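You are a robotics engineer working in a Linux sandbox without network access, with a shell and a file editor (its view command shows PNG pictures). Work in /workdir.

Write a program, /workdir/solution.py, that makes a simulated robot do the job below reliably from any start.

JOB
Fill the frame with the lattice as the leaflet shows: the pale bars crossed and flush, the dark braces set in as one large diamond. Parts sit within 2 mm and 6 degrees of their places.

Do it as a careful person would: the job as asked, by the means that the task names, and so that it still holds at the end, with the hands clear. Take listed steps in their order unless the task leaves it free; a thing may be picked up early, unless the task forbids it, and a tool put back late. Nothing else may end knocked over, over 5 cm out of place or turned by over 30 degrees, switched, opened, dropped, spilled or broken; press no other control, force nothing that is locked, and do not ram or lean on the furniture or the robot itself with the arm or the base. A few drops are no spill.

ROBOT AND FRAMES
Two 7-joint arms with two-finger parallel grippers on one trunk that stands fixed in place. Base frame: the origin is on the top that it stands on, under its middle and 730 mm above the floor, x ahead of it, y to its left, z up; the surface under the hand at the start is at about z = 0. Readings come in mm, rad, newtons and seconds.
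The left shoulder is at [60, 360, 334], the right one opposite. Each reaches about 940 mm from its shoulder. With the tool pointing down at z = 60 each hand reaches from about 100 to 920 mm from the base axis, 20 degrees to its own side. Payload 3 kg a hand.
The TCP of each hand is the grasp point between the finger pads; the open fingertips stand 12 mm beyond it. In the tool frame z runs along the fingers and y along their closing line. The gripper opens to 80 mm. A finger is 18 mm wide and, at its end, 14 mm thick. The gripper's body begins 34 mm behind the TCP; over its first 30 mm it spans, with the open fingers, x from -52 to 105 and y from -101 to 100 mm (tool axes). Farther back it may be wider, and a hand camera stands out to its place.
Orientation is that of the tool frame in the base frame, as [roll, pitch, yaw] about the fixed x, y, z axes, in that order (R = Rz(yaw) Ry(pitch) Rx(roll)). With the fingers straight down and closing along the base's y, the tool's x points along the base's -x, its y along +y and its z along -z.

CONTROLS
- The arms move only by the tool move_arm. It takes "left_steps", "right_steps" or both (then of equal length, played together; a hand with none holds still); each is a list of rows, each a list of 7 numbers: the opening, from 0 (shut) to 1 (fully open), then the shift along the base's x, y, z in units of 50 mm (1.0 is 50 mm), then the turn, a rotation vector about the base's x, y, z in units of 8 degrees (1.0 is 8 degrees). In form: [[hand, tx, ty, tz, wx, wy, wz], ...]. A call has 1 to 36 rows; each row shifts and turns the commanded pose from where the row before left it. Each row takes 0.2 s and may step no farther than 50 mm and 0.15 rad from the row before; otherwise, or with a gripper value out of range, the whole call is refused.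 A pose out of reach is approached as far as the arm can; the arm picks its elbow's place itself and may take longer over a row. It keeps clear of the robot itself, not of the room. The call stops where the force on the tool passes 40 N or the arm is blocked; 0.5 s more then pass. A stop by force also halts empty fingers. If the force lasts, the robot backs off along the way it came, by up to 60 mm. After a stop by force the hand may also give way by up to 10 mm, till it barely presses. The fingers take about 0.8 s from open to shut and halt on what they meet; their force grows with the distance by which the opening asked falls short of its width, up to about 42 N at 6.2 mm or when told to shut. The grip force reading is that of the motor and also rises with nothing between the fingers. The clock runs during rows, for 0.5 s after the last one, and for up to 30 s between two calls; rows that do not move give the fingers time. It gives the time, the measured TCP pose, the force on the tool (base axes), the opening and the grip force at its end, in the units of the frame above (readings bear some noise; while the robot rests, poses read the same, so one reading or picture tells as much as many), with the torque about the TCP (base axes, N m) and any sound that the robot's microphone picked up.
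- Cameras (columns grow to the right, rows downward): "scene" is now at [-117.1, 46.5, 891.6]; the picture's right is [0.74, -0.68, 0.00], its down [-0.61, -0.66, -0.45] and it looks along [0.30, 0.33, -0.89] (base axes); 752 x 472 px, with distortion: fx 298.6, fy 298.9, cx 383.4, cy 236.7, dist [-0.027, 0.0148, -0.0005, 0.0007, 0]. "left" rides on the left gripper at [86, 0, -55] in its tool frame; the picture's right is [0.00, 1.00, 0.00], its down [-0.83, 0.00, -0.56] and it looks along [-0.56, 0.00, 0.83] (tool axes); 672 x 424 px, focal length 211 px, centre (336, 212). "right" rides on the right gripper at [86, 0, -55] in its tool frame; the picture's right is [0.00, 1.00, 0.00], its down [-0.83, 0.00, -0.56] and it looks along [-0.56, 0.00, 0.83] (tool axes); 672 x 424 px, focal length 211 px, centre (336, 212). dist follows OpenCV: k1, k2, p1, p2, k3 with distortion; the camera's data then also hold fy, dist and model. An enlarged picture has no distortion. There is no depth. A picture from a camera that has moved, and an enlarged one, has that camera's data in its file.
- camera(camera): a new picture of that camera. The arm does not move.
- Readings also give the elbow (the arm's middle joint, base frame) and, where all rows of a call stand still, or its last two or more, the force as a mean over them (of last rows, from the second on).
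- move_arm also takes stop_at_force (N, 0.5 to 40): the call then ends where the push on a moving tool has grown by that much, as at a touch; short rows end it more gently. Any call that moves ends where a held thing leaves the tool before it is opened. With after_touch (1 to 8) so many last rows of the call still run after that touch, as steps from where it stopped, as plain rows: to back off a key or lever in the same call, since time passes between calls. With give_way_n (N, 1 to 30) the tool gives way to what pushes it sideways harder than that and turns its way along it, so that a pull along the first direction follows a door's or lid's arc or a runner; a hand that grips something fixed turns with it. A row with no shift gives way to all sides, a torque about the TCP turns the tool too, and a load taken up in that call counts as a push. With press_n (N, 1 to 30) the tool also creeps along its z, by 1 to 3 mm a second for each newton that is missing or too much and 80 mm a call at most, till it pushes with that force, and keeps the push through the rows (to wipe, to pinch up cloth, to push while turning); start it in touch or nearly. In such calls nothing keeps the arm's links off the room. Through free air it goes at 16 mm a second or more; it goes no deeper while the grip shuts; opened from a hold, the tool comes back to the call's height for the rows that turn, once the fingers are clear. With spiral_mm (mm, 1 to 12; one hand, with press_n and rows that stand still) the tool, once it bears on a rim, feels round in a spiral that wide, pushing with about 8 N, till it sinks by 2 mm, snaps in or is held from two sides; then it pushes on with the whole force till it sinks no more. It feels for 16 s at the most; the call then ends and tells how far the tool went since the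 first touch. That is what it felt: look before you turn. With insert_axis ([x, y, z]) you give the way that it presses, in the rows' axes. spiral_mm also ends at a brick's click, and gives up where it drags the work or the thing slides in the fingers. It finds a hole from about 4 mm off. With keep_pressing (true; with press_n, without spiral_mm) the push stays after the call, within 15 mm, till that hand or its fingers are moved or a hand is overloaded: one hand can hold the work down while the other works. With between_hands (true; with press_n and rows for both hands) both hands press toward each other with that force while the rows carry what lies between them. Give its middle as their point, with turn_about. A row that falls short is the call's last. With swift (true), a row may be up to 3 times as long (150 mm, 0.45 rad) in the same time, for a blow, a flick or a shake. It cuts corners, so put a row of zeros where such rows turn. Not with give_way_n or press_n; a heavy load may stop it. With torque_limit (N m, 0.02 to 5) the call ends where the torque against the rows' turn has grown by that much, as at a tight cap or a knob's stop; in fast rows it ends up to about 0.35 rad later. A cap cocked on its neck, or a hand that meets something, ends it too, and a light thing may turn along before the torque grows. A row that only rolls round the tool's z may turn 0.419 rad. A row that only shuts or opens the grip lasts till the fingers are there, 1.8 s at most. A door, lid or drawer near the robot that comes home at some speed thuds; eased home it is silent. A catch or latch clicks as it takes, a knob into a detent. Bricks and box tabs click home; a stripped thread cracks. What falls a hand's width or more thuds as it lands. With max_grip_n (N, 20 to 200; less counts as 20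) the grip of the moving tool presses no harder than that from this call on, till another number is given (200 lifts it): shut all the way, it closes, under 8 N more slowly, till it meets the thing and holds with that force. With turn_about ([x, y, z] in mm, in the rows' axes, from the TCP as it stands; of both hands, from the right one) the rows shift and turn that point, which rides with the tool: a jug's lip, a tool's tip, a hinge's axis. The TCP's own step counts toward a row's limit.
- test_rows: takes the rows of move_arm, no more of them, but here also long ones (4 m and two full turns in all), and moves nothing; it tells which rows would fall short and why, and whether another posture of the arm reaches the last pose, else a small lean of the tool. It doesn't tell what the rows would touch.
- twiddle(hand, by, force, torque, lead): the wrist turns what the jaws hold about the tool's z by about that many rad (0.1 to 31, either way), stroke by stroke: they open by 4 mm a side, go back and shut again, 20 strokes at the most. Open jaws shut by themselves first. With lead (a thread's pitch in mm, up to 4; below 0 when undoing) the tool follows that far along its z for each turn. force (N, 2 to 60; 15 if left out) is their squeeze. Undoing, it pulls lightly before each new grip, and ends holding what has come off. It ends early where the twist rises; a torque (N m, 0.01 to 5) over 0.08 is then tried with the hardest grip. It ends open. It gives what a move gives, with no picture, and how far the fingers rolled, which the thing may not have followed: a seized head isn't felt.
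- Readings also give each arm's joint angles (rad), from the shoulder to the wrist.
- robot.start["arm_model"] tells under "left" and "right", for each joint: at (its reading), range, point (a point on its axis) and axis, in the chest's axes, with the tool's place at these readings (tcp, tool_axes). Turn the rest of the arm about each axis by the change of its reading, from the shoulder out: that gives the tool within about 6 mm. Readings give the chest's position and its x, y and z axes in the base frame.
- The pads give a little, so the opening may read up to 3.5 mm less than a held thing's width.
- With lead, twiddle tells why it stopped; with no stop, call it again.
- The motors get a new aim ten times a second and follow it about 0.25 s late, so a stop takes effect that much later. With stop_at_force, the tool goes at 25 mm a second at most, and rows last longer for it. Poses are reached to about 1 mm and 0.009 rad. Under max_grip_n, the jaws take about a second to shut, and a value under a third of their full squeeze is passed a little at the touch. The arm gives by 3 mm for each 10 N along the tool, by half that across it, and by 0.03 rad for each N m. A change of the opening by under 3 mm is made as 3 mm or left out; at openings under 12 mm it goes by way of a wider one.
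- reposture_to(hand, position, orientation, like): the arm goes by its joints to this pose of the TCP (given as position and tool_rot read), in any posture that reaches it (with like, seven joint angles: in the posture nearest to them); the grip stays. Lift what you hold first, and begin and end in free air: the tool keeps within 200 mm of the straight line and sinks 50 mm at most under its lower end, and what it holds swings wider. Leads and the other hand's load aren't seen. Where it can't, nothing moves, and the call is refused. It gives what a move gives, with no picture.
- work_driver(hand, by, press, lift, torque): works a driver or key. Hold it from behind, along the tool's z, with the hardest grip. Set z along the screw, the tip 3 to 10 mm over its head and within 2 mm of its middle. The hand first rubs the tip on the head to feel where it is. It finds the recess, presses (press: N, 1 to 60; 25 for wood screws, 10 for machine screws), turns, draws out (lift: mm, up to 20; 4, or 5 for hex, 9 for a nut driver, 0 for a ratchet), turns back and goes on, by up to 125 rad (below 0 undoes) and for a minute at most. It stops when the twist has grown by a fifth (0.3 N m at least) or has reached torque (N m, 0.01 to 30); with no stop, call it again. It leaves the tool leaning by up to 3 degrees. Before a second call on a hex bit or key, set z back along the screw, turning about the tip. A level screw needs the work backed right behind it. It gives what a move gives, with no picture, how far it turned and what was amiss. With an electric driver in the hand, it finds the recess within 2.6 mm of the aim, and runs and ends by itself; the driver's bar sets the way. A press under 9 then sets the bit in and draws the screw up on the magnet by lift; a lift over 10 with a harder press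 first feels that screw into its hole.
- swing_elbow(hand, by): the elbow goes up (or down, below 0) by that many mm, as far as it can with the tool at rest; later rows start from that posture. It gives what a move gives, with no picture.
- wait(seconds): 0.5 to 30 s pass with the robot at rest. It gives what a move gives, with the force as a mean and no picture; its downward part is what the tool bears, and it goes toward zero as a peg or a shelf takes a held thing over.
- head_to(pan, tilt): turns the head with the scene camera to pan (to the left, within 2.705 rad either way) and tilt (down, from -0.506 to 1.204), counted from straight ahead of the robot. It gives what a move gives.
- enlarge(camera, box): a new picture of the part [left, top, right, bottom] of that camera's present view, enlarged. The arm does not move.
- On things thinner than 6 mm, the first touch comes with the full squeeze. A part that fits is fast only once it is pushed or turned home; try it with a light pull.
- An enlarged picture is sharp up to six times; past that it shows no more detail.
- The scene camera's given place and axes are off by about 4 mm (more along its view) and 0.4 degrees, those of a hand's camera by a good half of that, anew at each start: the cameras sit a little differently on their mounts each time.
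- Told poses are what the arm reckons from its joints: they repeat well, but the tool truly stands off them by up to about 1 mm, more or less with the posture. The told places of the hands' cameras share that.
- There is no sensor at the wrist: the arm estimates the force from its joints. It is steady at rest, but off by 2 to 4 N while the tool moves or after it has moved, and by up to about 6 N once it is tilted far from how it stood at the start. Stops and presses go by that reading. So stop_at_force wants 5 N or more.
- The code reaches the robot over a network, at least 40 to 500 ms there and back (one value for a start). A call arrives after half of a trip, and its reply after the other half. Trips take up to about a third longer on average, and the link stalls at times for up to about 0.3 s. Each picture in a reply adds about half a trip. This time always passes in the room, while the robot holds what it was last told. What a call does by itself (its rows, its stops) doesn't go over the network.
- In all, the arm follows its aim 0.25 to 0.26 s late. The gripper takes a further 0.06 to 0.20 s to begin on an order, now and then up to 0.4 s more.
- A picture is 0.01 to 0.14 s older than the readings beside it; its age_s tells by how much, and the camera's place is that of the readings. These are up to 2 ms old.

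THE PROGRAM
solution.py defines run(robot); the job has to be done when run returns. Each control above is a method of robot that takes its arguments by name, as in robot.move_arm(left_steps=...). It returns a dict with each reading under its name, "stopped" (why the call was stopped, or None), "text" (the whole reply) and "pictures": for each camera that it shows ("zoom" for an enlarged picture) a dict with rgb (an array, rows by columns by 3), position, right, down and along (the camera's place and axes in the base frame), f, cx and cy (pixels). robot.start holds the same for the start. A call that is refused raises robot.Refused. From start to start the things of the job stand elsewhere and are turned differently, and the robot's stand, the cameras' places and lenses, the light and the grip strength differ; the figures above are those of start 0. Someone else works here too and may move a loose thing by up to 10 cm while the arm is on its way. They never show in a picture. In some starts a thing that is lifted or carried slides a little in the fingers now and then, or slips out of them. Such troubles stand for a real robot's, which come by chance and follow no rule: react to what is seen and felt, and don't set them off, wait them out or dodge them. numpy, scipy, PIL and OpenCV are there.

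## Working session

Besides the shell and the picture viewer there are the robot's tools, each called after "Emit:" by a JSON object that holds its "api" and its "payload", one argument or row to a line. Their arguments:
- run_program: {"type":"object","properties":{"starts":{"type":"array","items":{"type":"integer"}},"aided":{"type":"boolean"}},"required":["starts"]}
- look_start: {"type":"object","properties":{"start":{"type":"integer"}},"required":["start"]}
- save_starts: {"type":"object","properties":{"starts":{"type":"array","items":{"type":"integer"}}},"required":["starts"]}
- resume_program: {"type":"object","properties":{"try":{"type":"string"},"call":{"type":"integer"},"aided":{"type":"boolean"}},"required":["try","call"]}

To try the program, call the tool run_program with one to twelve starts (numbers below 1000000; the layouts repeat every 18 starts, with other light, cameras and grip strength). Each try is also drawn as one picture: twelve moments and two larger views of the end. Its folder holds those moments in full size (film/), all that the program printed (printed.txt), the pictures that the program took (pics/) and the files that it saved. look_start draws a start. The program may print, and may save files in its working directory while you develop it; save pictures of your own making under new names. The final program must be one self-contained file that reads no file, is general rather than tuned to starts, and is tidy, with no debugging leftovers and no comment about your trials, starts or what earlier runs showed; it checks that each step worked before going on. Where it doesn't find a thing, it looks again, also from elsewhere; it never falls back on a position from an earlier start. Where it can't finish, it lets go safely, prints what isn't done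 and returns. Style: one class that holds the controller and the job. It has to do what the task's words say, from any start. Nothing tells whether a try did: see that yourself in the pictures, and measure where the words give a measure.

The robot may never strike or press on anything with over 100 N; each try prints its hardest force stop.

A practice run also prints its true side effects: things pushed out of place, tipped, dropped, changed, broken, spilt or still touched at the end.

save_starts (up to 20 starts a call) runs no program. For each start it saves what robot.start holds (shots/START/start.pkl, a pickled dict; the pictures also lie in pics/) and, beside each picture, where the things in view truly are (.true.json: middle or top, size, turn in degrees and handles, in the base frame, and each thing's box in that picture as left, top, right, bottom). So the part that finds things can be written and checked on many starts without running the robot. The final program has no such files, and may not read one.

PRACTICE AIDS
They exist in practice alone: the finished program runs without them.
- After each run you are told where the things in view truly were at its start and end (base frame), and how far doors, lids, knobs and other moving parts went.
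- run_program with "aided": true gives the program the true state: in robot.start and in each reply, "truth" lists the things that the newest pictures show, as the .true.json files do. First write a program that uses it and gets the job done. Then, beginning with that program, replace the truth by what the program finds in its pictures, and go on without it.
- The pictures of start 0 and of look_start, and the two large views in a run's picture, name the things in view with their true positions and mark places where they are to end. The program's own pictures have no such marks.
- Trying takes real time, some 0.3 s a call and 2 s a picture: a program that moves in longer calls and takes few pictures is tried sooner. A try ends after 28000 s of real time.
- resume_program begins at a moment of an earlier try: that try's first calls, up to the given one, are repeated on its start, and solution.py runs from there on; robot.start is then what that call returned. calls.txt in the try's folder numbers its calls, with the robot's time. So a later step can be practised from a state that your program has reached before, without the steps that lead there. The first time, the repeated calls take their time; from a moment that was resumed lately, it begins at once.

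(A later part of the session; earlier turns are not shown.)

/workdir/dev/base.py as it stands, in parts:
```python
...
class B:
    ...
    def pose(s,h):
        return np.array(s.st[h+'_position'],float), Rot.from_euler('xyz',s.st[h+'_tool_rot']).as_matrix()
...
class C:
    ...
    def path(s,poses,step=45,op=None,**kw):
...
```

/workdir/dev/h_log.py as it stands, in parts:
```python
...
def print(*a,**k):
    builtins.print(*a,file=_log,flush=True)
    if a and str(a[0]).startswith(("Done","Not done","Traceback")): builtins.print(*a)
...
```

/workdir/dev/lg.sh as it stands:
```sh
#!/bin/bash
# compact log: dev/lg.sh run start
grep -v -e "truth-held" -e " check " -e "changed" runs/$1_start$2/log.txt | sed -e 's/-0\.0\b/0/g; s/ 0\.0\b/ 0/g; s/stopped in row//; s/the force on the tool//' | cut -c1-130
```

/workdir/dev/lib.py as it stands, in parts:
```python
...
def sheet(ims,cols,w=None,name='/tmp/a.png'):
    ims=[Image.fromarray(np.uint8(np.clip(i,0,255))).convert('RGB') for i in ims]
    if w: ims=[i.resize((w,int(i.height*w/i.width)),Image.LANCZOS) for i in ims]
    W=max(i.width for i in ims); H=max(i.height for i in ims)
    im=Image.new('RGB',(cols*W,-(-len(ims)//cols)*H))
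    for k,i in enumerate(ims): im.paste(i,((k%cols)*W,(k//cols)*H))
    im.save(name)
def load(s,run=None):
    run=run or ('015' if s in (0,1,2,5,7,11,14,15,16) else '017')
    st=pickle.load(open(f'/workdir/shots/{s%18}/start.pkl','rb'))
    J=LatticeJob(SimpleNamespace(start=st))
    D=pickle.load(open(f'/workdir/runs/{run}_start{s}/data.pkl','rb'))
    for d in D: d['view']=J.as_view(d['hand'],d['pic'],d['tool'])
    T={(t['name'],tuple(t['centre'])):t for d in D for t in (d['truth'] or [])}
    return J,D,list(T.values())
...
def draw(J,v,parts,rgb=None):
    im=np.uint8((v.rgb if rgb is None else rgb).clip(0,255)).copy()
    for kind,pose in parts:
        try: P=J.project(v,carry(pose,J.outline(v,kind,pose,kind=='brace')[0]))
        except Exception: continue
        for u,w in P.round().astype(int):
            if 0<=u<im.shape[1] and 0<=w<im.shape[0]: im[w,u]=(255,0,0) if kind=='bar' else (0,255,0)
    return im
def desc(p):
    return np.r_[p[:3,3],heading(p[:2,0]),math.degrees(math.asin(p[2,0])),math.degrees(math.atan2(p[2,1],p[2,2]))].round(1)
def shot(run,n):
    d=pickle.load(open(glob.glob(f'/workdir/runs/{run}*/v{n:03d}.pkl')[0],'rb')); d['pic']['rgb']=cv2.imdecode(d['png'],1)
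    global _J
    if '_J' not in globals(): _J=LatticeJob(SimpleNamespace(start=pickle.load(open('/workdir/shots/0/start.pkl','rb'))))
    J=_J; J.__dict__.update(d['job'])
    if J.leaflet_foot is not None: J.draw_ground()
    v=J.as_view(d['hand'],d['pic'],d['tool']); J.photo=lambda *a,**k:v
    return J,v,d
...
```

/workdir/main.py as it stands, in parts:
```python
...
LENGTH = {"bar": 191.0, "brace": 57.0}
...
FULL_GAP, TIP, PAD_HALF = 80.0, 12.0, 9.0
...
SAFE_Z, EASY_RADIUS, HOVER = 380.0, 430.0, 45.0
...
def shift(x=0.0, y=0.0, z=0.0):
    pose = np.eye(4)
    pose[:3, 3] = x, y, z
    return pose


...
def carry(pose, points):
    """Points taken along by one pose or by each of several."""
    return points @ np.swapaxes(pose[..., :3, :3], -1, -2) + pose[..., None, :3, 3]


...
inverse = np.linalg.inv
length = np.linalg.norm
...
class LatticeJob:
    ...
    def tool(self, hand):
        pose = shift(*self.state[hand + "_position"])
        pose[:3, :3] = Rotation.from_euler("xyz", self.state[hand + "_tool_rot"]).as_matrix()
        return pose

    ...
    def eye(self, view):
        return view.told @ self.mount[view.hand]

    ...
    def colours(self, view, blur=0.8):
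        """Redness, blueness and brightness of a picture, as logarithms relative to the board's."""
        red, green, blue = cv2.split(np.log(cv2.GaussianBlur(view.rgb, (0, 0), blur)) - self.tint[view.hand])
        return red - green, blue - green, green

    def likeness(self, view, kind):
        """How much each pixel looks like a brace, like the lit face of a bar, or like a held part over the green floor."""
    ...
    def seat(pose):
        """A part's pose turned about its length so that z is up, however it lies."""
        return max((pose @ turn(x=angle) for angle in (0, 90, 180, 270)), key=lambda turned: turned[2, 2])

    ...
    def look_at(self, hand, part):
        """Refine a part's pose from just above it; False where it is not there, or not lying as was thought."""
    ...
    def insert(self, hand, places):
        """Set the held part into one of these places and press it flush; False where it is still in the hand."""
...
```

```bash
cd /workdir; dev/lg.sh 022 9 | grep -v -e " level " -e " measure " -e " look " | cut -c1-110 | head -150
```

```text
  83 #16 survey (6 8) [342.7 249.8 0 0 0 0.2]
  83 #16 plan (left bar [334.8 521.1 18.9 0 0 90.1] 305 2.12)
 118 #18 insert 0.07 [-0.2 0 0 -0.3 0.1 0] (2.60 -0.10 -1.50)
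 125 #18 press -1.10 10.40
 129 #18 press -1.23 14.70
 131 #18 plan (left bar [251.4 520.9 19.0 0 0 90.2] 665 3.55)
 152 #20 insert 0.18 [0.2 0.3 -0.3 0.1 -0.1 0.2] (1.30 1.00 6.00)
 159 #20 press -1.66 14.80
 164 #20 press -1.45 17.60
 166 #20 plan None
 210 #29 survey (4 8) [345.3 250.3 0 0 0 0.2]
 210 #29 plan (left bar [158.7 548.6 2.7 -69.5 -68.9 68.9] 1115 47.31)
 255 #30    stop left  7 (left hand): the arm was blocked (arm near  [13.8 -8.6 -17.6] (1.60 -0.10 1.40)
 255 #30 hand_over left right
 269 #30 set_down right [321.1 0.2 19.0]
 269 #30 plan (right bar [321.1 0.2 19.0 0 0 180.0] 125 1.90)
 289 #32    stop right  12 (right hand):  change [0.7 -0.5 15.2] (1.30 0.00 0.60)
 289 #32 insert 15.21 [0.6 -0.7 -15.2 0.3 -0.1 0.2] (1.30 0.00 0.60)
 300 #33    stop right  12 (right hand):  change [0.2 -0.5 15.2] (0.20 0.20 -0.30)
 300 #33 insert 15.25 [0.6 -0.2 -15.2 -0.1 0.1 0.1] (0.20 0.20 -0.30)
 309 #34    stop right  12 (right hand):  change [1.0 0.1 15.1] (1.90 -0.80 0.00)
 309 #34 insert 15.15 [-0.1 -1.2 -15.1 0 -0.1 0.2] (1.90 -0.80 0.00)
Looking again: there is no way to set down a bar.
 318 #34    stop right  22 (right hand):  change [0.1 0.5 38.3] (1.10 -0.50 -0.60)
 346 #41 survey (4 8) [345.3 250.3 0 0 0 0.2]
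 346 #41 plan (right bar [299.2 224.6 31.3 -4.5 4.5 89.3] 10 2.48)
 382 #43 insert -0.13 [-0.2 0.3 0.1 -0.1 0 -0.1] (0.50 0.80 -1.60)
 389 #43 press -0.22 10.20
 393 #43 press -0.69 8.30
 395 #43 plan (left bar [419.0 521.7 19.0 -127.1 -127.5 0] 305 1.43)
 426 #45 insert 0.99 [0.3 -0.3 -1.1 -0.1 0.4 -0.3] (0.50 -1.30 2.30)
 432 #45 press 0.03 1.50
 436 #45 press 0.47 19.60
 439 #45 plan (left bar [461.0 521.9 19.0 -127.1 -127.4 0] 305 1.58)
 462 #47 insert 1.51 [0.2 -0.2 -1.6 -0.1 0.3 -0.2] (-1.10 -2.60 1.60)
 468 #47 press -0.08 3.00
 473 #47 press 0.47 0.70
 475 #47 plan (left bar [377.1 521.7 19.0 127.1 127.5 0] 665 1.74)
 498 #49 insert 0.49 [-0.3 0.1 -0.4 0.2 0.1 0] (2.10 1.30 0.90)
 504 #49 press -0.21 21.30
 508 #49 press 0.15 20.50
 511 #49 plan (left brace [380.8 45.1 19.0 0 0 90.2] 280 1.13)
 533 #51 insert -0.24 [-0.3 0 0.2 -0.1 -0.2 -0.1] (0.10 -2.90 -0.80)
 539 #51 press -0.32 15.80
 541 #51 plan (left brace [237.2 63.1 19.0 0 0 110.0] 504 1.50)
 562 #53 insert -0.14 [-0.2 -0.1 0.1 -0.1 0.1 -0.2] (2.10 0.90 1.70)
 569 #53 press 0.68 4.00
 571 #53 plan (right brace [337.1 -39.5 19.0 0 0 166.7] 0 1.89)
 602 #55 insert -0.56 [-0.3 0.3 0.6 -0.2 0 -0.1] (2.50 0.30 -0.60)
 608 #55 press -0.53 11.00
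 610 #55 plan (right brace [390.0 -137.9 19.0 0 0 77.2] 0 2.36)
 634 #57 insert -0.77 [0.5 -0.3 0.8 -0.3 -0.1 -0.1] (1.60 -0.30 -0.60)
 640 #57 press -0.25 9.40
 642 #57 plan (left brace [338.8 -88.0 19.0 0 0 170.9] 0 1.34)
 673 #59 insert 0.15 [0.1 -0.1 -0.2 0.2 -0.1 0] (2.10 -1.40 1.10)
 680 #59 press 0.36 18.00
 682 #59 plan (right brace [479.0 -124.7 19.0 0 0 167.9] 56 1.57)
 712 #61 insert -0.01 [0.4 0.4 0 0.1 0 -0.1] (3.00 0.40 -0.20)
 718 #61 press -0.45 13.60
 721 #61 plan (left brace [517.6 29.2 8.0 0 0 78.9] 56 2.96)
 748 #63 insert 0.22 [-0.2 -0.3 -0.2 -0.1 0.2 0.3] (0.10 2.30 -1.20)
 754 #63 press 1.22 20.60
 758 #63 press 1.77 2.40
 762 #63 press 1.78 1.70
 767 #63 press 1.72 2.20
Looking again: a brace is not flush.
 793 #70 survey (0 2) [345.3 250.3 0 0 0 0.2]
 802 #70 press 1.60 4.10
 806 #70 press 1.70 3.40
 810 #70 press 1.80 0.80
 814 #70 press 1.70 2.90
Looking again: a brace is not flush.
 842 #77 survey (0 2) [345.3 250.3 0 0 0 0.2]
 853 #77 press 1.70 1.30
 857 #77 press 1.70 2.00
 861 #77 press 1.80 -1.50
 865 #77 press 1.80 4.60
Looking again: a brace is not flush.
 891 #84 survey (0 2) [345.3 250.3 0 0 0 0.2]
 891 #84 plan (left brace [491.2 229.7 19.0 0 0 95.8] 81 22.50)
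 915 #85 set_down left [470.7 125.6 19.0]
 915 #85 plan (left brace [470.7 125.6 19.0 0 0 60.0] 56 1.35)
 934 #87 insert 6.80 [0.5 1.2 -6.8 0.1 -0.3 -0.2] (0.90 1.00 2.40)
 944 #88 insert 6.79 [0.3 0.9 -6.8 -0.2 0.2 -0.1] (3.60 0.20 1.00)
 954 #89 insert 5.49 [0.1 -4.0 -5.5 0.8 -0.5 0.1] (-0.30 2.60 2.10)
Looking again: a brace was set down on something.
 989 #96 survey (0 2) [345.3 250.3 0 0 0 0.2]
 989 #96 plan (left brace [365.0 100.3 19.0 0 0 -0.6] 224 1.27)
1012 #98 insert 6.33 [0.7 -0.8 -6.3 -0.1 -0.2 -0.1] (2.70 0.00 2.10)
1022 #99 insert 6.13 [1.1 -0.5 -6.0 0.2 -0.2 -0.3] (-0.30 -1.00 1.60)
1031 #100 insert 6.07 [1.4 -0.7 -5.9 0 -0.1 -0.3] (1.90 -1.70 2.60)
1042 #100 set_down left [370.8 100.3 19.0]
1042 #100 plan (left brace [370.8 100.3 19.0 0 0 0] 224 1.27)
1060 #102 insert 7.11 [1.2 -0.7 -7.0 -0.1 -0.3 0.2] (-0.80 -1.10 1.10)
1069 #103 insert 6.64 [2.1 -0.5 -6.4 0 0.2 0.2] (2.00 -1.00 2.30)
1079 #104 insert 6.83 [1.0 -1.2 -6.8 -0.1 -0.2 -0.2] (2.10 1.20 2.10)
1090 #104 set_down left [370.8 100.3 19.0]
1090 #104 plan (left brace [370.8 100.3 19.0 0 0 0] 224 1.27)
1108 #106 insert 6.71 [0.9 -0.8 -6.7 0 -0.2 -0.2] (0.90 -0.60 2.10)
1118 #107 insert 5.82 [1.0 -0.8 -5.7 0.1 0 0.2] (2.40 1.10 2.30)
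1128 #108 insert 6.48 [1.4 -0.7 -6.3 -0.3 -0.2 -0.2] (2.50 -0.50 -0.20)
1138 #108 set_down left [370.8 100.3 19.0]
1138 #108 plan (left brace [370.8 100.3 19.0 0 0 0] 224 1.27)
1156 #110 insert 7.55 [1.1 -0.7 -7.5 -0.1 -0.1 -0.1] (2.20 0.70 2.50)
1166 #111 insert 7.52 [1.4 -1.4 -7.4 0 -0.1 0.3] (1.20 0.60 1.70)
1176 #112 insert 7.09 [1.5 -0.9 -6.9 0 0 -0.1] (1.20 -1.00 -0.10)
1186 #112 set_down left [370.8 100.3 19.0]
1186 #112 plan (left brace [370.8 100.3 19.0 0 0 0] 224 1.27)
1204 #114 insert 6.09 [1.8 -0.3 -5.9 0.1 -0.2 0.1] (2.80 -2.10 3.70)
1214 #115 insert 6.22 [1.1 -0.9 -6.1 -0.2 -0.2 -0.2] (2.10 -0.20 2.00)
1224 #116 insert 5.45 [1.3 -0.8 -5.3 0 0.1 0.4] (-0.30 1.20 1.10)
1235 #116 set_down left [370.8 100.3 19.0]
1235 #116 plan (left brace [370.8 100.3 19.0 0 0 -30.0] 224 1.25)
1253 #118 insert 6.75 [0.8 -1.1 -6.7 0 -0.2 -0.2] (2.20 0.90 1.70)
1263 #119 insert 6.22 [3.3 -0.9 -5.7 0.1 -0.1 -0.2] (1.40 0.20 3.50)
1273 #120 insert 5.55 [1.4 -1.2 -5.4 -0.3 -0.1 0] (1.40 -3.30 1.60)
1283 #120 set_down left [370.8 100.3 19.0]
1283 #120 plan (left brace [370.8 100.3 19.0 0 0 0] 224 1.27)
1301 #122 insert 7.20 [0.9 -0.9 -7.2 0 -0.1 0] (2.30 0.10 1.70)
1311 #123 insert 7.25 [2.6 -0.6 -6.9 0.1 -0.2 0] (2.30 0.20 1.60)
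1320 #124 insert 7.23 [2.1 -0.9 -7.0 -0.1 0 -0.1] (3.60 -0.90 2.20)
1332 #124 set_down left [370.8 100.3 19.0]
1332 #124 plan (left brace [370.8 100.3 19.0 0 0 -30.0] 224 1.25)
1351 #126 insert 5.28 [1.2 -1.3 -5.2 -0.1 0.1 0.1] (1.20 0.40 2.30)
1360 #127 insert 6.13 [1.1 -1.1 -6.0 0.1 0 -0.3] (2.60 0.80 2.00)
1370 #128 insert 5.98 [1.0 0 -5.9 0.2 -0.1 0.2] (0.80 -1.50 2.30)
1380 #128 set_down left [370.8 100.3 19.0]
1380 #128 plan (left brace [370.8 100.3 19.0 0 0 0] 224 1.27)
1398 #130 insert 6.31 [1.5 -1.3 -6.2 0.1 0.2 0.1] (3.10 -1.20 2.50)
1408 #131 insert 6.25 [1.4 -0.4 -6.1 0 0.1 0.1] (-0.70 0.60 1.80)
1418 #132 insert 6.11 [0.8 -0.9 -6.1 0.1 -0.2 -0.1] (2.80 -2.60 0.40)
1428 #132 set_down left [370.8 100.3 19.0]
1428 #132 plan (left brace [370.8 100.3 19.0 0 0 0] 224 1.27)
1446 #134 insert 6.99 [1.2 -0.7 -6.9 -0.1 -0.2 0.1] (1.10 -1.40 1.90)
1456 #135 insert 6.31 [1.0 -1.4 -6.2 0.2 0 0.1] (3.10 -1.70 0.80)
1466 #136 insert 6.07 [0.8 -0.7 -6.0 -0.1 0 0.2] (2.60 -1.10 1.80)
1476 #136 set_down left [370.8 100.3 19.0]
1476 #136 plan (left brace [370.8 100.3 19.0 0 0 -30.0] 224 1.25)
1496 #138 insert 6.99 [0.8 -0.5 -7.0 -0.2 -0.2 0] (1.00 -0.60 1.90)
1505 #139 insert 7.40 [2.4 -0.3 -7.1 0 -0.2 0] (1.00 -0.30 2.90)
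1515 #140 insert 7.57 [3.1 0.2 -7.1 0.2 -0.4 -0.3] (0.90 -0.20 1.50)
1525 #140 set_down left [370.8 100.3 19.0]
1525 #140 plan (left brace [370.8 100.3 19.0 0 0 0] 224 1.27)
1543 #142 insert 7.43 [1.3 -0.5 -7.3 0 0.1 0.2] (0.00 -3.30 4.20)
1553 #143 insert 7.62 [1.2 -1.0 -7.5 0 -0.3 0.1] (2.50 -0.20 2.20)
1563 #144 insert 7.22 [1.7 -0.2 -7.0 0 -0.2 -0.1] (2.70 -1.00 2.10)
1574 #144 set_down left [370.8 100.3 19.0]
1574 #144 plan (left brace [370.8 100.3 19.0 0 0 -30.0] 224 1.25)
1592 #146 insert 7.52 [1.8 -1.0 -7.3 0 -0.3 -0.1] (1.70 -1.10 3.30)
1602 #147 insert 7.31 [1.2 -1.3 -7.2 0.1 -0.3 -0.1] (1.50 -1.30 2.60)
```

```bash
cd /workdir; cat > /tmp/v.py <<'E'
import sys; sys.path.insert(0,'/workdir/dev')
from lib import *
run=sys.argv[1]; ims=[]
for n in sys.argv[2:]:
    J,v,d=shot(run,int(n)); ims.append(v.rgb)
sheet(ims,2 if len(ims)>1 else 1,640)
E
cp /tmp/v.py dev/v.py; python3 dev/v.py 022_start9 32 38 66 87 67 81; grep -h "stop" runs/022_start9/log.txt | sed -n '1,14p' | cut -c1-200; dev/lg.sh 022 9 | awk '$1>=166 && $1<=346'
```

```text
 112 #17    stop left stopped in row 9 (left hand): the force on the tool changed  [0.1 0.1 9.6] (0.60 -0.90 -0.60)
 146 #19    stop left stopped in row 8 (left hand): the force on the tool changed  [-0.0 0.6 9.7] (1.40 1.30 1.30)
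 255 #30    stop left stopped in row 7 (left hand): the arm was blocked (arm near  [13.8 -8.6 -17.6] (1.60 -0.10 1.40)
 266 #30    stop right stopped in row 4 (right hand): the force on the tool changed [-0.2 0.1 3.7] (2.50 -0.40 1.50)
 289 #32    stop right stopped in row 12 (right hand): the force on the tool change [0.7 -0.5 15.2] (1.30 0.00 0.60)
 294 #32    stop right stopped in row 9 (right hand): the force on the tool changed [-0.3 0.4 9.3] (1.60 -2.00 -0.70)
 300 #33    stop right stopped in row 12 (right hand): the force on the tool change [0.2 -0.5 15.2] (0.20 0.20 -0.30)
 304 #33    stop right stopped in row 8 (right hand): the force on the tool changed [0.4 0.3 9.4] (1.20 0.30 -0.10)
 309 #34    stop right stopped in row 12 (right hand): the force on the tool change [1.0 0.1 15.1] (1.90 -0.80 0.00)
 318 #34    stop right stopped in row 22 (right hand): the force on the tool change [0.1 0.5 38.3] (1.10 -0.50 -0.60)
 376 #42    stop right stopped in row 9 (right hand): the force on the tool changed [0.4 0.9 9.9] (1.60 -1.00 -0.60)
 419 #44    stop left stopped in row 9 (left hand): the force on the tool changed  [0.5 -0.5 9.2] (3.10 -0.60 -0.10)
 432 #45    stop left stopped in row 7 (left hand): the force on the tool changed  [0.5 -0.1 6.0] (2.00 -0.20 1.50)
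 455 #46    stop left stopped in row 7 (left hand): the force on the tool changed  [0.1 -0.3 11.1] (1.00 -0.40 -0.50)
 166 #20 plan None
 210 #29 survey (4 8) [345.3 250.3 0 0 0 0.2]
 210 #29 plan (left bar [158.7 548.6 2.7 -69.5 -68.9 68.9] 1115 47.31)
 226 #30 look bar [-1.4 0 0.2 0 0.1 0] 0.92
 255 #30    stop left  7 (left hand): the arm was blocked (arm near  [13.8 -8.6 -17.6] (1.60 -0.10 1.40)
 255 #30 hand_over left right
 269 #30 set_down right [321.1 0.2 19.0]
 269 #30 plan (right bar [321.1 0.2 19.0 0 0 180.0] 125 1.90)
 271 #31 look bar [-24.0 0.1 0 0 0 0] 0.52
 284 #31 level -6.86 (-0.10 -2.00 4.60)
 285 #32 measure [-2.5 -0.5 0.3 0 -0.2 0] [-1.3 -0.4 0 0 0 -0.1] 0.66
 289 #32    stop right  12 (right hand):  change [0.7 -0.5 15.2] (1.30 0.00 0.60)
 289 #32 insert 15.21 [0.6 -0.7 -15.2 0.3 -0.1 0.2] (1.30 0.00 0.60)
 294 #32 level -0.44 (1.60 -2.00 -0.70)
 295 #33 measure [-2.4 -0.1 0.5 0.1 -0.2 0] [-1.3 0.1 0 -0.1 0 0.1] 0.64
 300 #33    stop right  12 (right hand):  change [0.2 -0.5 15.2] (0.20 0.20 -0.30)
 300 #33 insert 15.25 [0.6 -0.2 -15.2 -0.1 0.1 0.1] (0.20 0.20 -0.30)
 304 #33 level -0.16 (1.20 0.30 -0.10)
 305 #34 measure [-2.4 -0.1 0.4 0.1 -0.2 0] [3.0 -0.1 0 -0.1 0 0] 0.64
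 309 #34    stop right  12 (right hand):  change [1.0 0.1 15.1] (1.90 -0.80 0.00)
 309 #34 insert 15.15 [-0.1 -1.2 -15.1 0 -0.1 0.2] (1.90 -0.80 0.00)
 318 #34    stop right  22 (right hand):  change [0.1 0.5 38.3] (1.10 -0.50 -0.60)
 346 #41 survey (4 8) [345.3 250.3 0 0 0 0.2]
 346 #41 plan (right bar [299.2 224.6 31.3 -4.5 4.5 89.3] 10 2.48)
```

View /tmp/a.png

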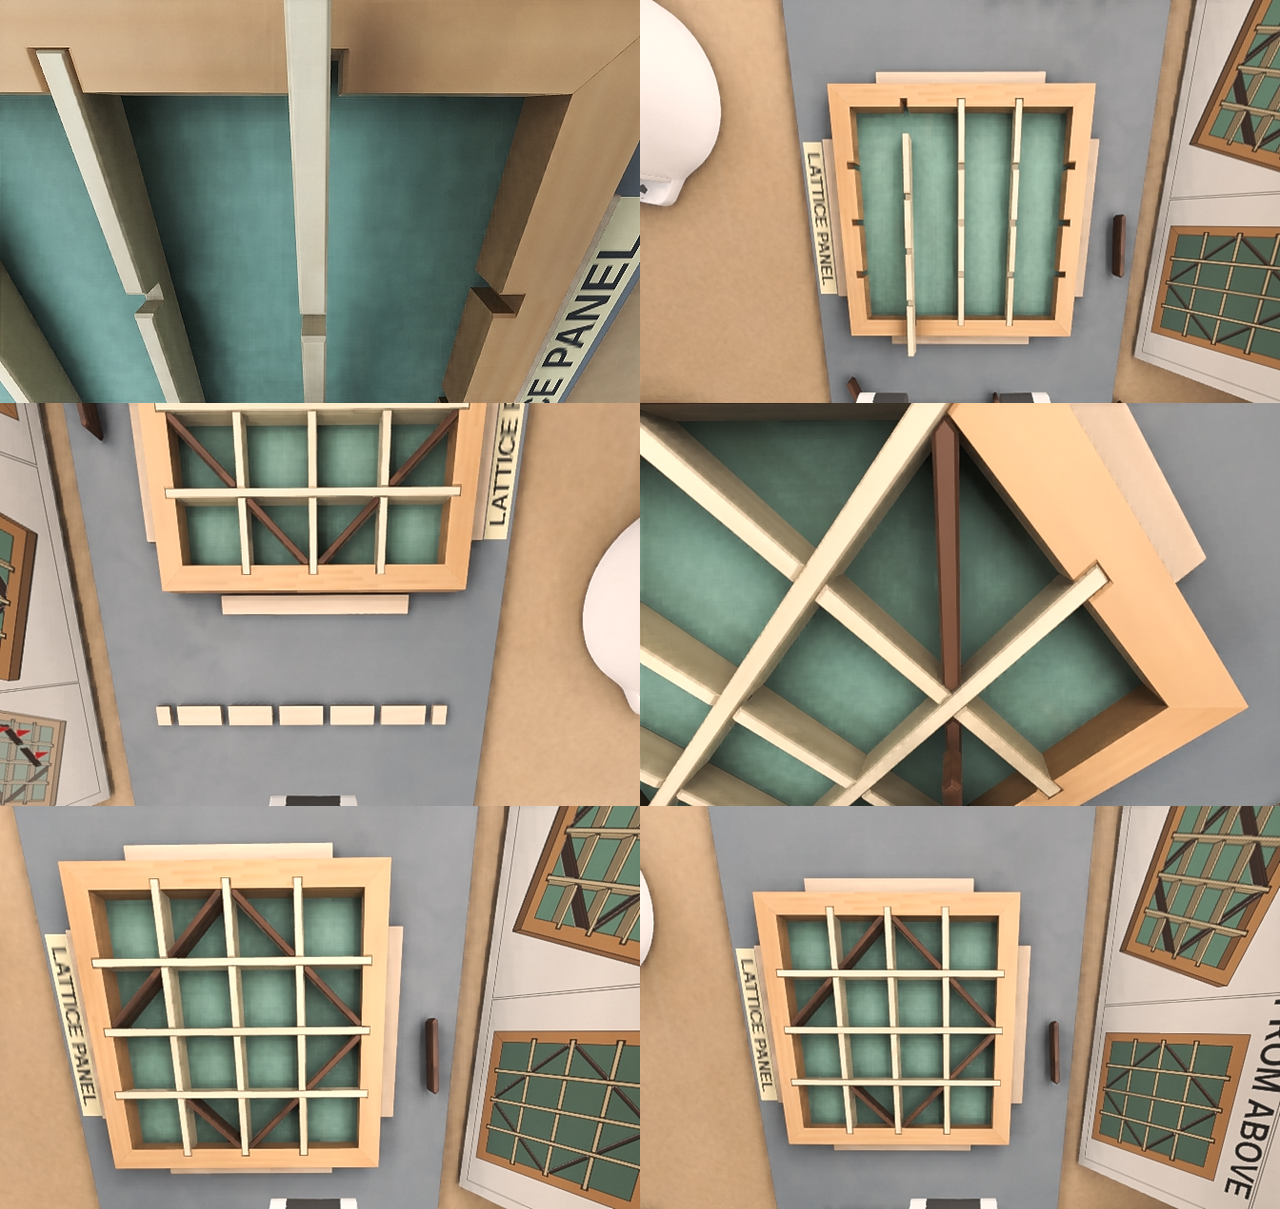

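```bash
cd /workdir; for s in 0 2 4 5; do echo == $s; dev/lg.sh 022 $s | awk '/Looking|REFUSED|lost|survey|hand_over|set_down|passed|blocked|None/ || ($3=="insert" && $4>1.0) || ($3=="press" && ($4>0.7||$4<-1.9)) || ($3=="look" && $NF<0.7) || ($3=="measure" && $NF<0.9) || ($3=="level" && ($4>2||$4<-2))' | cut -c1-120; done; python3 - <<'E'
import sys; sys.path.insert(0,'/workdir/dev')
from lib import *
for n in (16,25,32,38,43,45,55,63,67):
    d=pickle.load(open(f'/workdir/runs/022_start9/v{n:03d}.pkl','rb'))
    print(n,[(t['name'][-6:],t['centre'],t['yaw'],t['tilt']) for t in d['truth'] if 'frame' in t['name'] or 'board' in t['name']])
E
```

```text
== 0
  96 #16 survey (6 8) [343.4 399.8 0 0 0 0]
 178 #20 press -2.58 6.60
 183 #20 press -2.44 7.60
 188 #20 press -2.38 6.60
 192 #20 press -3.04 6.70
 196 #20 press -2.36 6.10
Looking again: a bar is not flush.
 227 #27 survey (5 8) [343.4 399.8 0 0 0 0]
 243 #27 press -1.99 4.30
 282 #29 press -3.57 8.10
 287 #29 press -3.46 6.10
 292 #29 press -3.07 6.70
 296 #29 press -3.36 3.60
 301 #29 press -3.06 5.10
Looking again: a bar is not flush.
 331 #36 survey (4 8) [343.4 399.8 0 0 0 0]
 354 #36    stop right None [-0.2 -36.1 22.5] (-0.10 -0.60 -0.30)
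 355 #36    stop right None [-1.0 -36.0 37.8] (0.10 0.40 -1.10)
 355 #36 press 31.80 -1.10
 364 #36    stop right None [-0.9 -40.0 -0.5] (-1.10 -1.70 -1.00)
 365 #36    stop right None [-1.8 -39.6 15.3] (0.50 -2.00 -0.20)
 365 #36 press 9.30 -0.20
 406 #38 measure [0 0.4 0.2 0.1 0.3 -0.2] [-0.7 -0.1 0.1 0 0 -0.1] 0.79
 449 #40 measure [0 0.5 0.1 -0.1 0.1 0] [0.3 0 0 0 0 0.1] 0.82
 458 #40    stop left None [10.0 -0.1 0.5] (0.70 1.10 -1.70)
 467 #40    stop left  7 (left hand):  passed i [0.6 1.6 5.7] (-0.20 -0.80 3.20)
 491 #42 measure [-0.7 0 0.5 0.1 0.3 0.1] [-1.0 0 0 0 0 0] 0.79
 501 #42    stop left None [20.1 0.1 -0.3] (0.60 1.30 -1.40)
 505 #42    stop left None [19.3 -0.8 15.7] (0.30 1.00 -2.50)
 505 #42 press 9.73 -2.50
 512 #42    stop left None [20.6 0.3 0.3] (0.10 0.20 -2.30)
 515 #42    stop left None [20.2 -0.4 17.1] (0.00 0.50 -2.50)
 515 #42 press 11.13 -2.50
 810 #57 lost 0.00 57.00 [530.8 140.0 21.5]
Looking again: the left hand does not hold its brace.
 840 #66 survey (0 1) [343.4 399.8 0 0 0 0]
 875 #67 hand_over left right
 897 #67 set_down right [343.3 24.8 19.0]
== 2
  99 #16 survey (6 8) [342.9 0.3 0 0 0 0.1]
 180 #19 set_down right [167.8 75.1 8.0]
 215 #21 plan None
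 250 #26 REFUSED right [132.9 262.7 120.0 117.0 -117.0 19.6]
 274 #28 REFUSED right [196.3 299.3 120.0 0 -161.0 0]
 282 #28 REFUSED right [132.9 235.9 120.0 -117.0 -117.0 -19.6]
 282 #28 REFUSED right [132.9 362.7 120.0 117.0 -117.0 19.6]
 308 #30 survey (4 8) [342.9 0.3 0 0 0 0.1]
 308 #30 plan None
 335 #30    stop right  4 (right hand):  passed  [29.4 21.4 2.4] (-0.30 -0.30 0.10)
 357 #35 REFUSED right [128.0 264.6 120.0 117.0 -117.0 19.6]
 380 #37 REFUSED right [191.4 301.2 120.0 0 -161.0 0]
 389 #37 REFUSED right [128.0 237.8 120.0 -117.0 -117.0 -19.6]
 389 #37 REFUSED right [128.0 364.6 120.0 117.0 -117.0 19.6]
 412 #39 survey (4 8) [342.9 0.3 0 0 0 0.1]
 412 #39 plan None
 461 #44 REFUSED right [128.5 265.1 120.0 117.0 -117.0 19.6]
 485 #46 REFUSED right [191.9 301.7 120.0 0 -161.0 0]
 494 #46 REFUSED right [128.5 238.3 120.0 -117.0 -117.0 -19.6]
 494 #46 REFUSED right [128.5 365.1 120.0 117.0 -117.0 19.6]
 519 #48 survey (4 8) [342.9 0.3 0 0 0 0.1]
 550 #49    stop right None [33.9 191.1 -163.7] (0.10 -0.90 -0.80)
 575 #49 hand_over right left
 592 #49 set_down left [168.0 -49.9 8.0]
 624 #51 press -1.91 13.20
 646 #53 measure [1.1 -0.5 0.7 0 0.1 0.1] [-0.4 0 0 0 0 0] 0.85
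 685 #55 measure [0.6 -0.6 0.4 0.1 -0.2 0.1] [0.2 0.2 0 0 0 0] 0.86
 724 #57 measure [0.6 -0.8 0.2 0.1 -0.1 0] [0.7 0.2 0 0 0 0.1] 0.85
1025 #72 set_down right [443.1 -149.5 19.0]
Looking again: the lattice does not look complete.
1096 #83 survey (0 1) [342.9 0.3 0 0 0 0.1]
Looking again: the lattice does not look complete.
1156 #92 survey (0 1) [342.9 0.3 0 0 0 0.1]
== 4
  92 #16 survey (6 8) [341.9 -100.4 0 0 0 0.1]
 117 #17 look bar [0 -0.7 0 0 0 -0.4] 0.63
 177 #20 press -1.98 13.60
 182 #20 press -2.11 13.80
 322 #28 measure [1.3 -0.7 0.1 0.2 -0.1 0.2] [0.6 0.3 0 0 0 0.2] 0.88
 572 #41 set_down right [467.1 -325.3 19.0]
 622 #44 set_down right [392.2 -450.3 19.0]
== 5
 102 #16 survey (6 8) [342.2 -99.5 0 0 0 -0.1]
 203 #20 press -2.02 11.10
 276 #24 measure [0.4 -2.2 1.4 0 0.2 0] [0.3 0.1 0 0 0 -0.1] 0.88
 282 #24 insert 4.93 [-0.3 0.3 -4.9 -0.2 -0.3 -0.1] (-1.60 0.20 -0.60)
 289 #25 measure [-0.3 -2.4 1.7 0 0.1 0] [0.1 0 0.1 0 0 -0.1] 0.89
 525 #35 set_down right [467.5 25.2 19.0]
 597 #38 set_down right [391.3 -524.6 8.0]
 664 #41 set_down left [167.2 -124.1 8.0]
 732 #44 set_down right [467.0 -224.8 19.0]
 789 #47 set_down right [391.4 -474.6 19.0]
 834 #50    stop right  6 (right hand):  passed  [-0.2 -0.4 -0.3] (-1.00 -1.30 -0.10)
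 838 #50 hand_over right right
 850 #50 set_down right [466.5 -449.8 13.5]
 884 #51 hand_over right left
 904 #51 set_down left [442.8 175.3 19.0]
16 []
25 [(' frame', [344.0, 250.0, 20.0], -90.0, 0), (' board', [355.0, 250.0, 8.0], -90.0, 0)]
32 [(' frame', [344.0, 250.0, 20.0], -90.0, 0), (' board', [355.0, 250.0, 8.0], -90.0, 0)]
38 [(' frame', [344.0, 250.0, 20.0], -90.0, 0), (' board', [355.0, 250.0, 8.0], -90.0, 0)]
43 [(' frame', [344.0, 250.0, 20.0], -90.0, 0), (' board', [355.0, 250.0, 8.0], -90.0, 0)]
45 [(' frame', [344.0, 250.0, 20.0], -90.0, 0), (' board', [355.0, 250.0, 8.0], -90.0, 0)]
55 [(' frame', [343.0, 250.0, 20.0], -90.0, 0), (' board', [355.0, 250.0, 8.0], -90.0, 0)]
63 [(' frame', [344.0, 250.0, 20.0], -90.0, 0), (' board', [355.0, 250.0, 8.0], -90.0, 0)]
67 [(' frame', [344.0, 249.0, 21.0], -90.0, 1), (' board', [355.0, 250.0, 8.0], -90.0, 0)]
```

```bash
cd /workdir; dev/lg.sh 022 2 | awk '$1>=215 && $1<=600' | grep -v REFUSED; dev/lg.sh 022 5 | awk '$1>=800 && $1<=910'; dev/lg.sh 022 0 | awk '$1>=790 && $1<=900'; grep " check " runs/022_start2/log.txt | awk '$1>1000' | cut -c1-80 | grep brace | head -24; head -c 600 runs/022_start2/printed.txt; python3 dev/v.py 022_start9 30 31
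```

```text
 215 #21 plan None
 308 #30 survey (4 8) [342.9 0.3 0 0 0 0.1]
 308 #30 plan None
 335 #30    stop right  4 (right hand):  passed  [29.4 21.4 2.4] (-0.30 -0.30 0.10)
 412 #39 survey (4 8) [342.9 0.3 0 0 0 0.1]
 412 #39 plan None
 519 #48 survey (4 8) [342.9 0.3 0 0 0 0.1]
 519 #48 plan (right bar [165.9 327.6 2.7 -68.3 -70.8 70.8] 985 50.34)
 542 #49 look bar [1.3 0 0.1 0 0.1 0] 0.83
 550 #49    stop right None [33.9 191.1 -163.7] (0.10 -0.90 -0.80)
 575 #49 hand_over right left
 592 #49 set_down left [168.0 -49.9 8.0]
 592 #49 plan (left bar [168.0 -49.9 8.0 0 0 -90.0] 370 1.23)
 594 #50 look bar [-0.2 0.3 0 0 0 0] 0.89
 808 #48 level -0.01 (-0.40 -0.50 3.10)
 809 #49 measure [0.1 -0.5 0.3 0 0 -0.2] [0.0 0.2 0 0.1 0 -0.2] 0.99
 814 #49 insert 0.49 [-0.3 0 -0.6 -0.1 0.1 0.1] (-1.00 -0.40 1.70)
 821 #49 press -0.96 17.30
 824 #49 plan (right brace [529.0 -475.1 2.5 78.3 52.8 52.8] 81 67.56)
 829 #50 look brace [0.2 0 0 0 0.3 0] 0.95
 834 #50    stop right  6 (right hand):  passed  [-0.2 -0.4 -0.3] (-1.00 -1.30 -0.10)
 838 #50 hand_over right right
 850 #50 set_down right [466.5 -449.8 13.5]
 850 #50 plan (right brace [466.5 -449.8 13.5 0 127.3 127.3] 748 47.23)
 854 #51 look brace [0.3 0 0.9 0 0.3 0] 0.96
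 884 #51 hand_over right left
 904 #51 set_down left [442.8 175.3 19.0]
 904 #51 plan (left brace [442.8 175.3 19.0 -155.9 90.0 0] 0 1.45)
 907 #52 look brace [0.4 -0.9 0 0 0 0.1] 0.97
 791 #56 plan (left brace [526.3 138.6 8.9 67.3 106.1 89.9] 447 71.00)
 804 #57 look brace [0.6 0 0.8 0 0.3 0] 0.84
 810 #57 lost 0.00 57.00 [530.8 140.0 21.5]
 840 #66 survey (0 1) [343.4 399.8 0 0 0 0]
 840 #66 plan (left brace [530.7 139.1 2.5 54.1 88.9 88.9] 761 49.52)
 844 #67 look brace [0.0 0 0.3 0 0.1 0] 0.95
 875 #67 hand_over left right
 897 #67 set_down right [343.3 24.8 19.0]
 897 #67 plan (right brace [343.3 24.8 19.0 -180.0 0 0] 56 2.75)
1062 #76 check brace True (0.80 0.82)
1062 #76 check brace True (0.86 0.89)
1062 #76 check brace True (0.89 0.91)
1062 #76 check brace True (0.91 0.90)
1062 #76 check brace True (0.59 0.69)
1062 #76 check brace True (0.85 0.91)
1062 #76 check brace True (0.92 0.94)
1062 #76 check brace True (0.94 0.95)
1096 #83 check brace True (0.82 0.52 0.91)
1096 #83 check brace True (0.88 0.00 0.90)
1096 #83 check brace True (0.88 0.00 0.93)
1096 #83 check brace True (0.89 0.71 0.89)
1096 #83 check brace True (0.86 0.88 0.00)
1096 #83 check brace True (0.92 0.92 0.00)
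1096 #83 check brace True (0.93 0.93 0.40)
1117 #85 check brace True (0.82 0.80)
1117 #85 check brace True (0.89 0.87)
1117 #85 check brace True (0.91 0.89)
1117 #85 check brace True (0.89 0.88)
1117 #85 check brace True (0.62 0.65)
1117 #85 check brace True (0.85 0.87)
1117 #85 check brace True (0.93 0.92)
1117 #85 check brace True (0.94 0.95)
1156 #92 check brace True (0.87 0.65 0.86)
Done.
```

View /tmp/a.png

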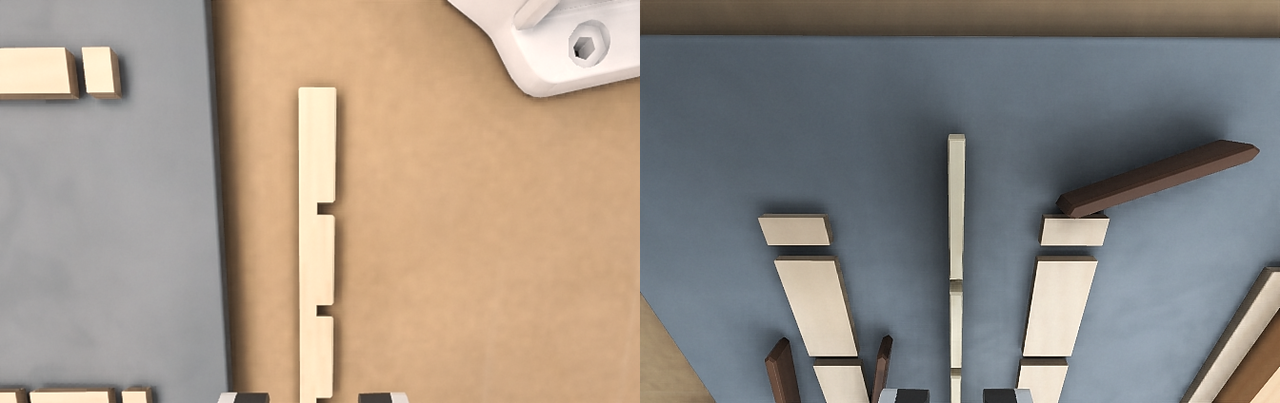

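```bash
cd /workdir; python3 - <<'E'
import sys; sys.path.insert(0,'/workdir/dev')
from lib import *
ims=[]
for run,n in (('022_start9',31),('022_start4',17)):
    J,v,d=shot(run,n)
    print([(t['centre'],t['yaw'],t['tilt']) for t in d['truth'] if 'bar' in t['name']][:6])
    print([desc(p.pose) for p in J.parts if p.kind=='bar'])
    r,b,g=J.colours(v)
    ims+=[draw(J,v,[(p.kind,p.pose) for p in J.parts]),J.likeness(v,'bar')*255]
    print(v.rgb.shape, [(round(float(r[y,x]),2),round(float(b[y,x]),2),round(float(g[y,x]),2)) for x,y in ((333,200),(333,260),(333,340),(280,200),(400,100))])
sheet(ims,2,640)
E
```

```text
[([344.0, 250.0, 22.0], -90.0, 0), ([320.0, 0.0, 19.0], 0.0, 0), ([390.0, 250.0, 22.0], -90.0, 0), ([376.0, 520.0, 19.0], -90.0, 180), ([418.0, 520.0, 19.0], -90.0, 180), ([460.0, 520.0, 19.0], -90.0, 180)]
[array([460.6, 521.7,  19. ,  90.1,   0. , 180. ]), array([418.6, 521.6,  19. ,  90.2,   0. , 180. ]), array([376.7, 521.3,  19. ,  90.2,   0. , 180. ]), array([321.1,   0.2,  19. , 180. ,  -0. ,   0. ])]
(424, 672, 3) [(0.12, -0.19, 0.1), (0.13, -0.2, 0.12), (0.12, -0.16, 0.28), (-0.01, 0.01, -0.73), (-0.02, 0.01, -0.39)]
[([188.0, 99.0, 17.0], 138.0, 7), ([292.0, 170.0, 19.0], -90.0, 0), ([334.0, 170.0, 19.0], -90.0, 0), ([376.0, 170.0, 19.0], -90.0, 180), ([418.0, 170.0, 19.0], -90.0, 180), ([460.0, 170.0, 19.0], -90.0, 180)]
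[array([188.3,  97. ,  17.8, 138.1,  -5.6,  -0.1]), array([460.2, 168.9,  19. ,  89.9,   0. , 180. ]), array([418.1, 168.9,  19. ,  89.9,   0. , 180. ]), array([334.1, 168.9,  19. ,  89.9,  -0. ,   0. ]), array([376.2, 168.9,  19. ,  89.9,  -0. , 180. ]), array([292.3, 168.8,  19. ,  89.8,  -0. ,   0. ])]
(424, 672, 3) [(0.12, -0.17, 0.58), (0.13, -0.18, 0.5), (0.12, -0.16, 0.36), (0.0, -0.01, 0.09), (-0.0, -0.01, -0.42)]
```

View /tmp/a.png

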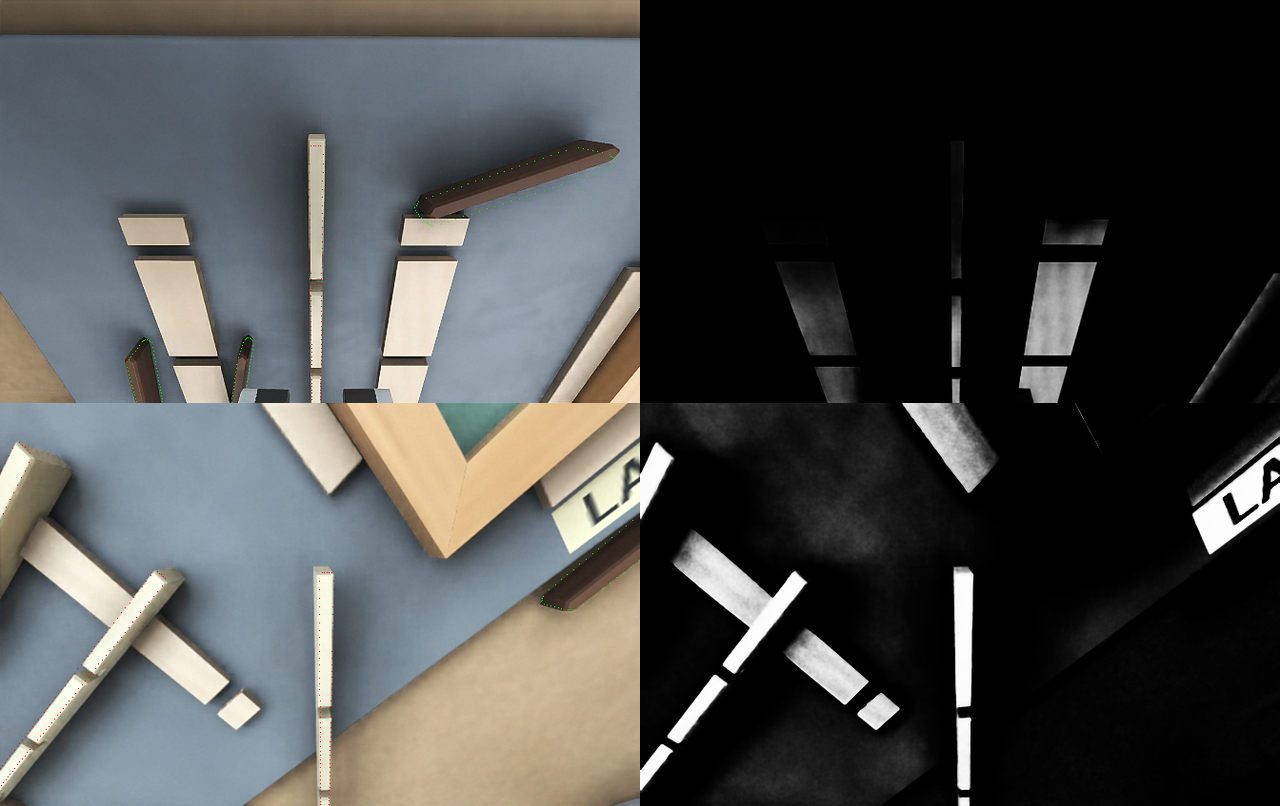

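```bash
cd /workdir; cat > dev/t_look.py <<'E'
import sys; sys.path.insert(0,'/workdir/dev')
from lib import *
import os
res=[]
for folder in sorted(sum([glob.glob(f'/workdir/runs/{r}_start*') for r in sys.argv[2:]],[])):
    run=os.path.basename(folder)
    for line in open(folder+'/log.txt'):
        m=re.match(r' *\d+ #(\d+) look (\w+)',line)
        if not m or m[2] not in sys.argv[1]: continue
        J,v,d=shot(run+'/../'+run,int(m[1]))
        c=[p for p in J.parts if p.kind==m[2]]
        def dist(p):
            o=(inverse(p.pose)@v.tool@shift(z=TIP)@np.eye(4))[:3,3]; w=(v.tool@shift(z=TIP))[:3,3]-[0,0,HOVER]
            l=carry(inverse(p.pose),w[None])[0]; return math.hypot(max(0,abs(l[0])-LENGTH[p.kind]/2),length(l[1:]))
        p=min(c,key=dist); out=[]
        J.note=lambda *a:out.append(a); J.draw_parts=lambda:None
        ok=J.look_at(v.hand,p)
        T=[t for t in (d['truth'] or []) if m[2] in t['name']]
        e=np.zeros(3)
        if T:
            t=min(T,key=lambda t:length(t['centre']-p.pose[:3,3])); e=J.seat(p.pose)[:3,:3].T@(p.pose[:3,3]-t['centre'])
        res.append((out[-1][3],run,m[1],m[2],ok,out[-1][2].round(1),e.round(1)))
res.sort(key=lambda r:r[0])
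print(len(res),'median share',np.median([r[0] for r in res]),'rms',np.sqrt(np.mean([r[6]**2 for r in res],axis=0)))
for k,r in enumerate(res):
    if k<6 or not r[4] or np.abs(r[6]).max()>2.2: print('%.2f'%r[0],*r[1:])
E
sed -i "s#glob.glob(f'/workdir/runs/{run}\*/v#glob.glob(f'/workdir/runs/{run}/v{n:03d}.pkl')+glob.glob(f'/workdir/runs/{run}*/v#; s#pickle.load(open(glob.glob(f'/workdir/runs/{run}/v#pickle.load(open((glob.glob(f'/workdir/runs/{run}/v#; s#pkl')\[0\],'rb')); d\['pic'\]#pkl'))[0],'rb')); d['pic']#" dev/lib.py; grep -n "def shot" -A2 dev/lib.py; sed -i "s#run+'/../'+run#run#" dev/t_look.py; time python3 dev/t_look.py bar 022 019
```

```text
43:def shot(run,n):
44-    d=pickle.load(open((glob.glob(f'/workdir/runs/{run}/v{n:03d}.pkl')+glob.glob(f'/workdir/runs/{run}*/v{n:03d}.pkl'))[0],'rb')); d['pic']['rgb']=cv2.imdecode(d['png'],1)
45-    global _J
80 median share 0.9269286280747209 rms [2.98 0.59 1.18]
0.52 022_start9 31 bar True [-24.    0.1  -0.   -0.    0.   -0. ] [-25.1  -0.1  -0. ]
0.63 022_start4 17 bar True [-0.  -0.7  0.   0.   0.  -0.4] [-1.6  0.5  0.7]
0.76 019_start4 17 bar True [-0.6 -0.3  0.   0.   0.  -0. ] [-1.   1.8 -0.1]
0.79 022_start9 42 bar True [ 0.2  2.  -0.  -0.  -0.   0.6] [-0.2  0.8  0.3]
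0.80 022_start1 47 bar True [ 0.3  0.6 -0.   0.  -0.   0.2] [ 1.2 -0.4 -0. ]
0.80 022_start1 100 bar True [ 1.2 -0.8  0.   0.   0.  -0.4] [ 0.2 -0.5 -8. ]
0.86 022_start1 46 bar True [-0.8 -0.   0.2 -0.   0.2  0. ] [ 2.8 -0.6 -6.5]
0.97 022_start9 48 bar True [ 0.7 -0.3 -0.   0.   0.  -0.1] [ 2.4 -0.8 -0. ]
real	0m22.571s
user	0m20.571s
sys	0m1.796s
```

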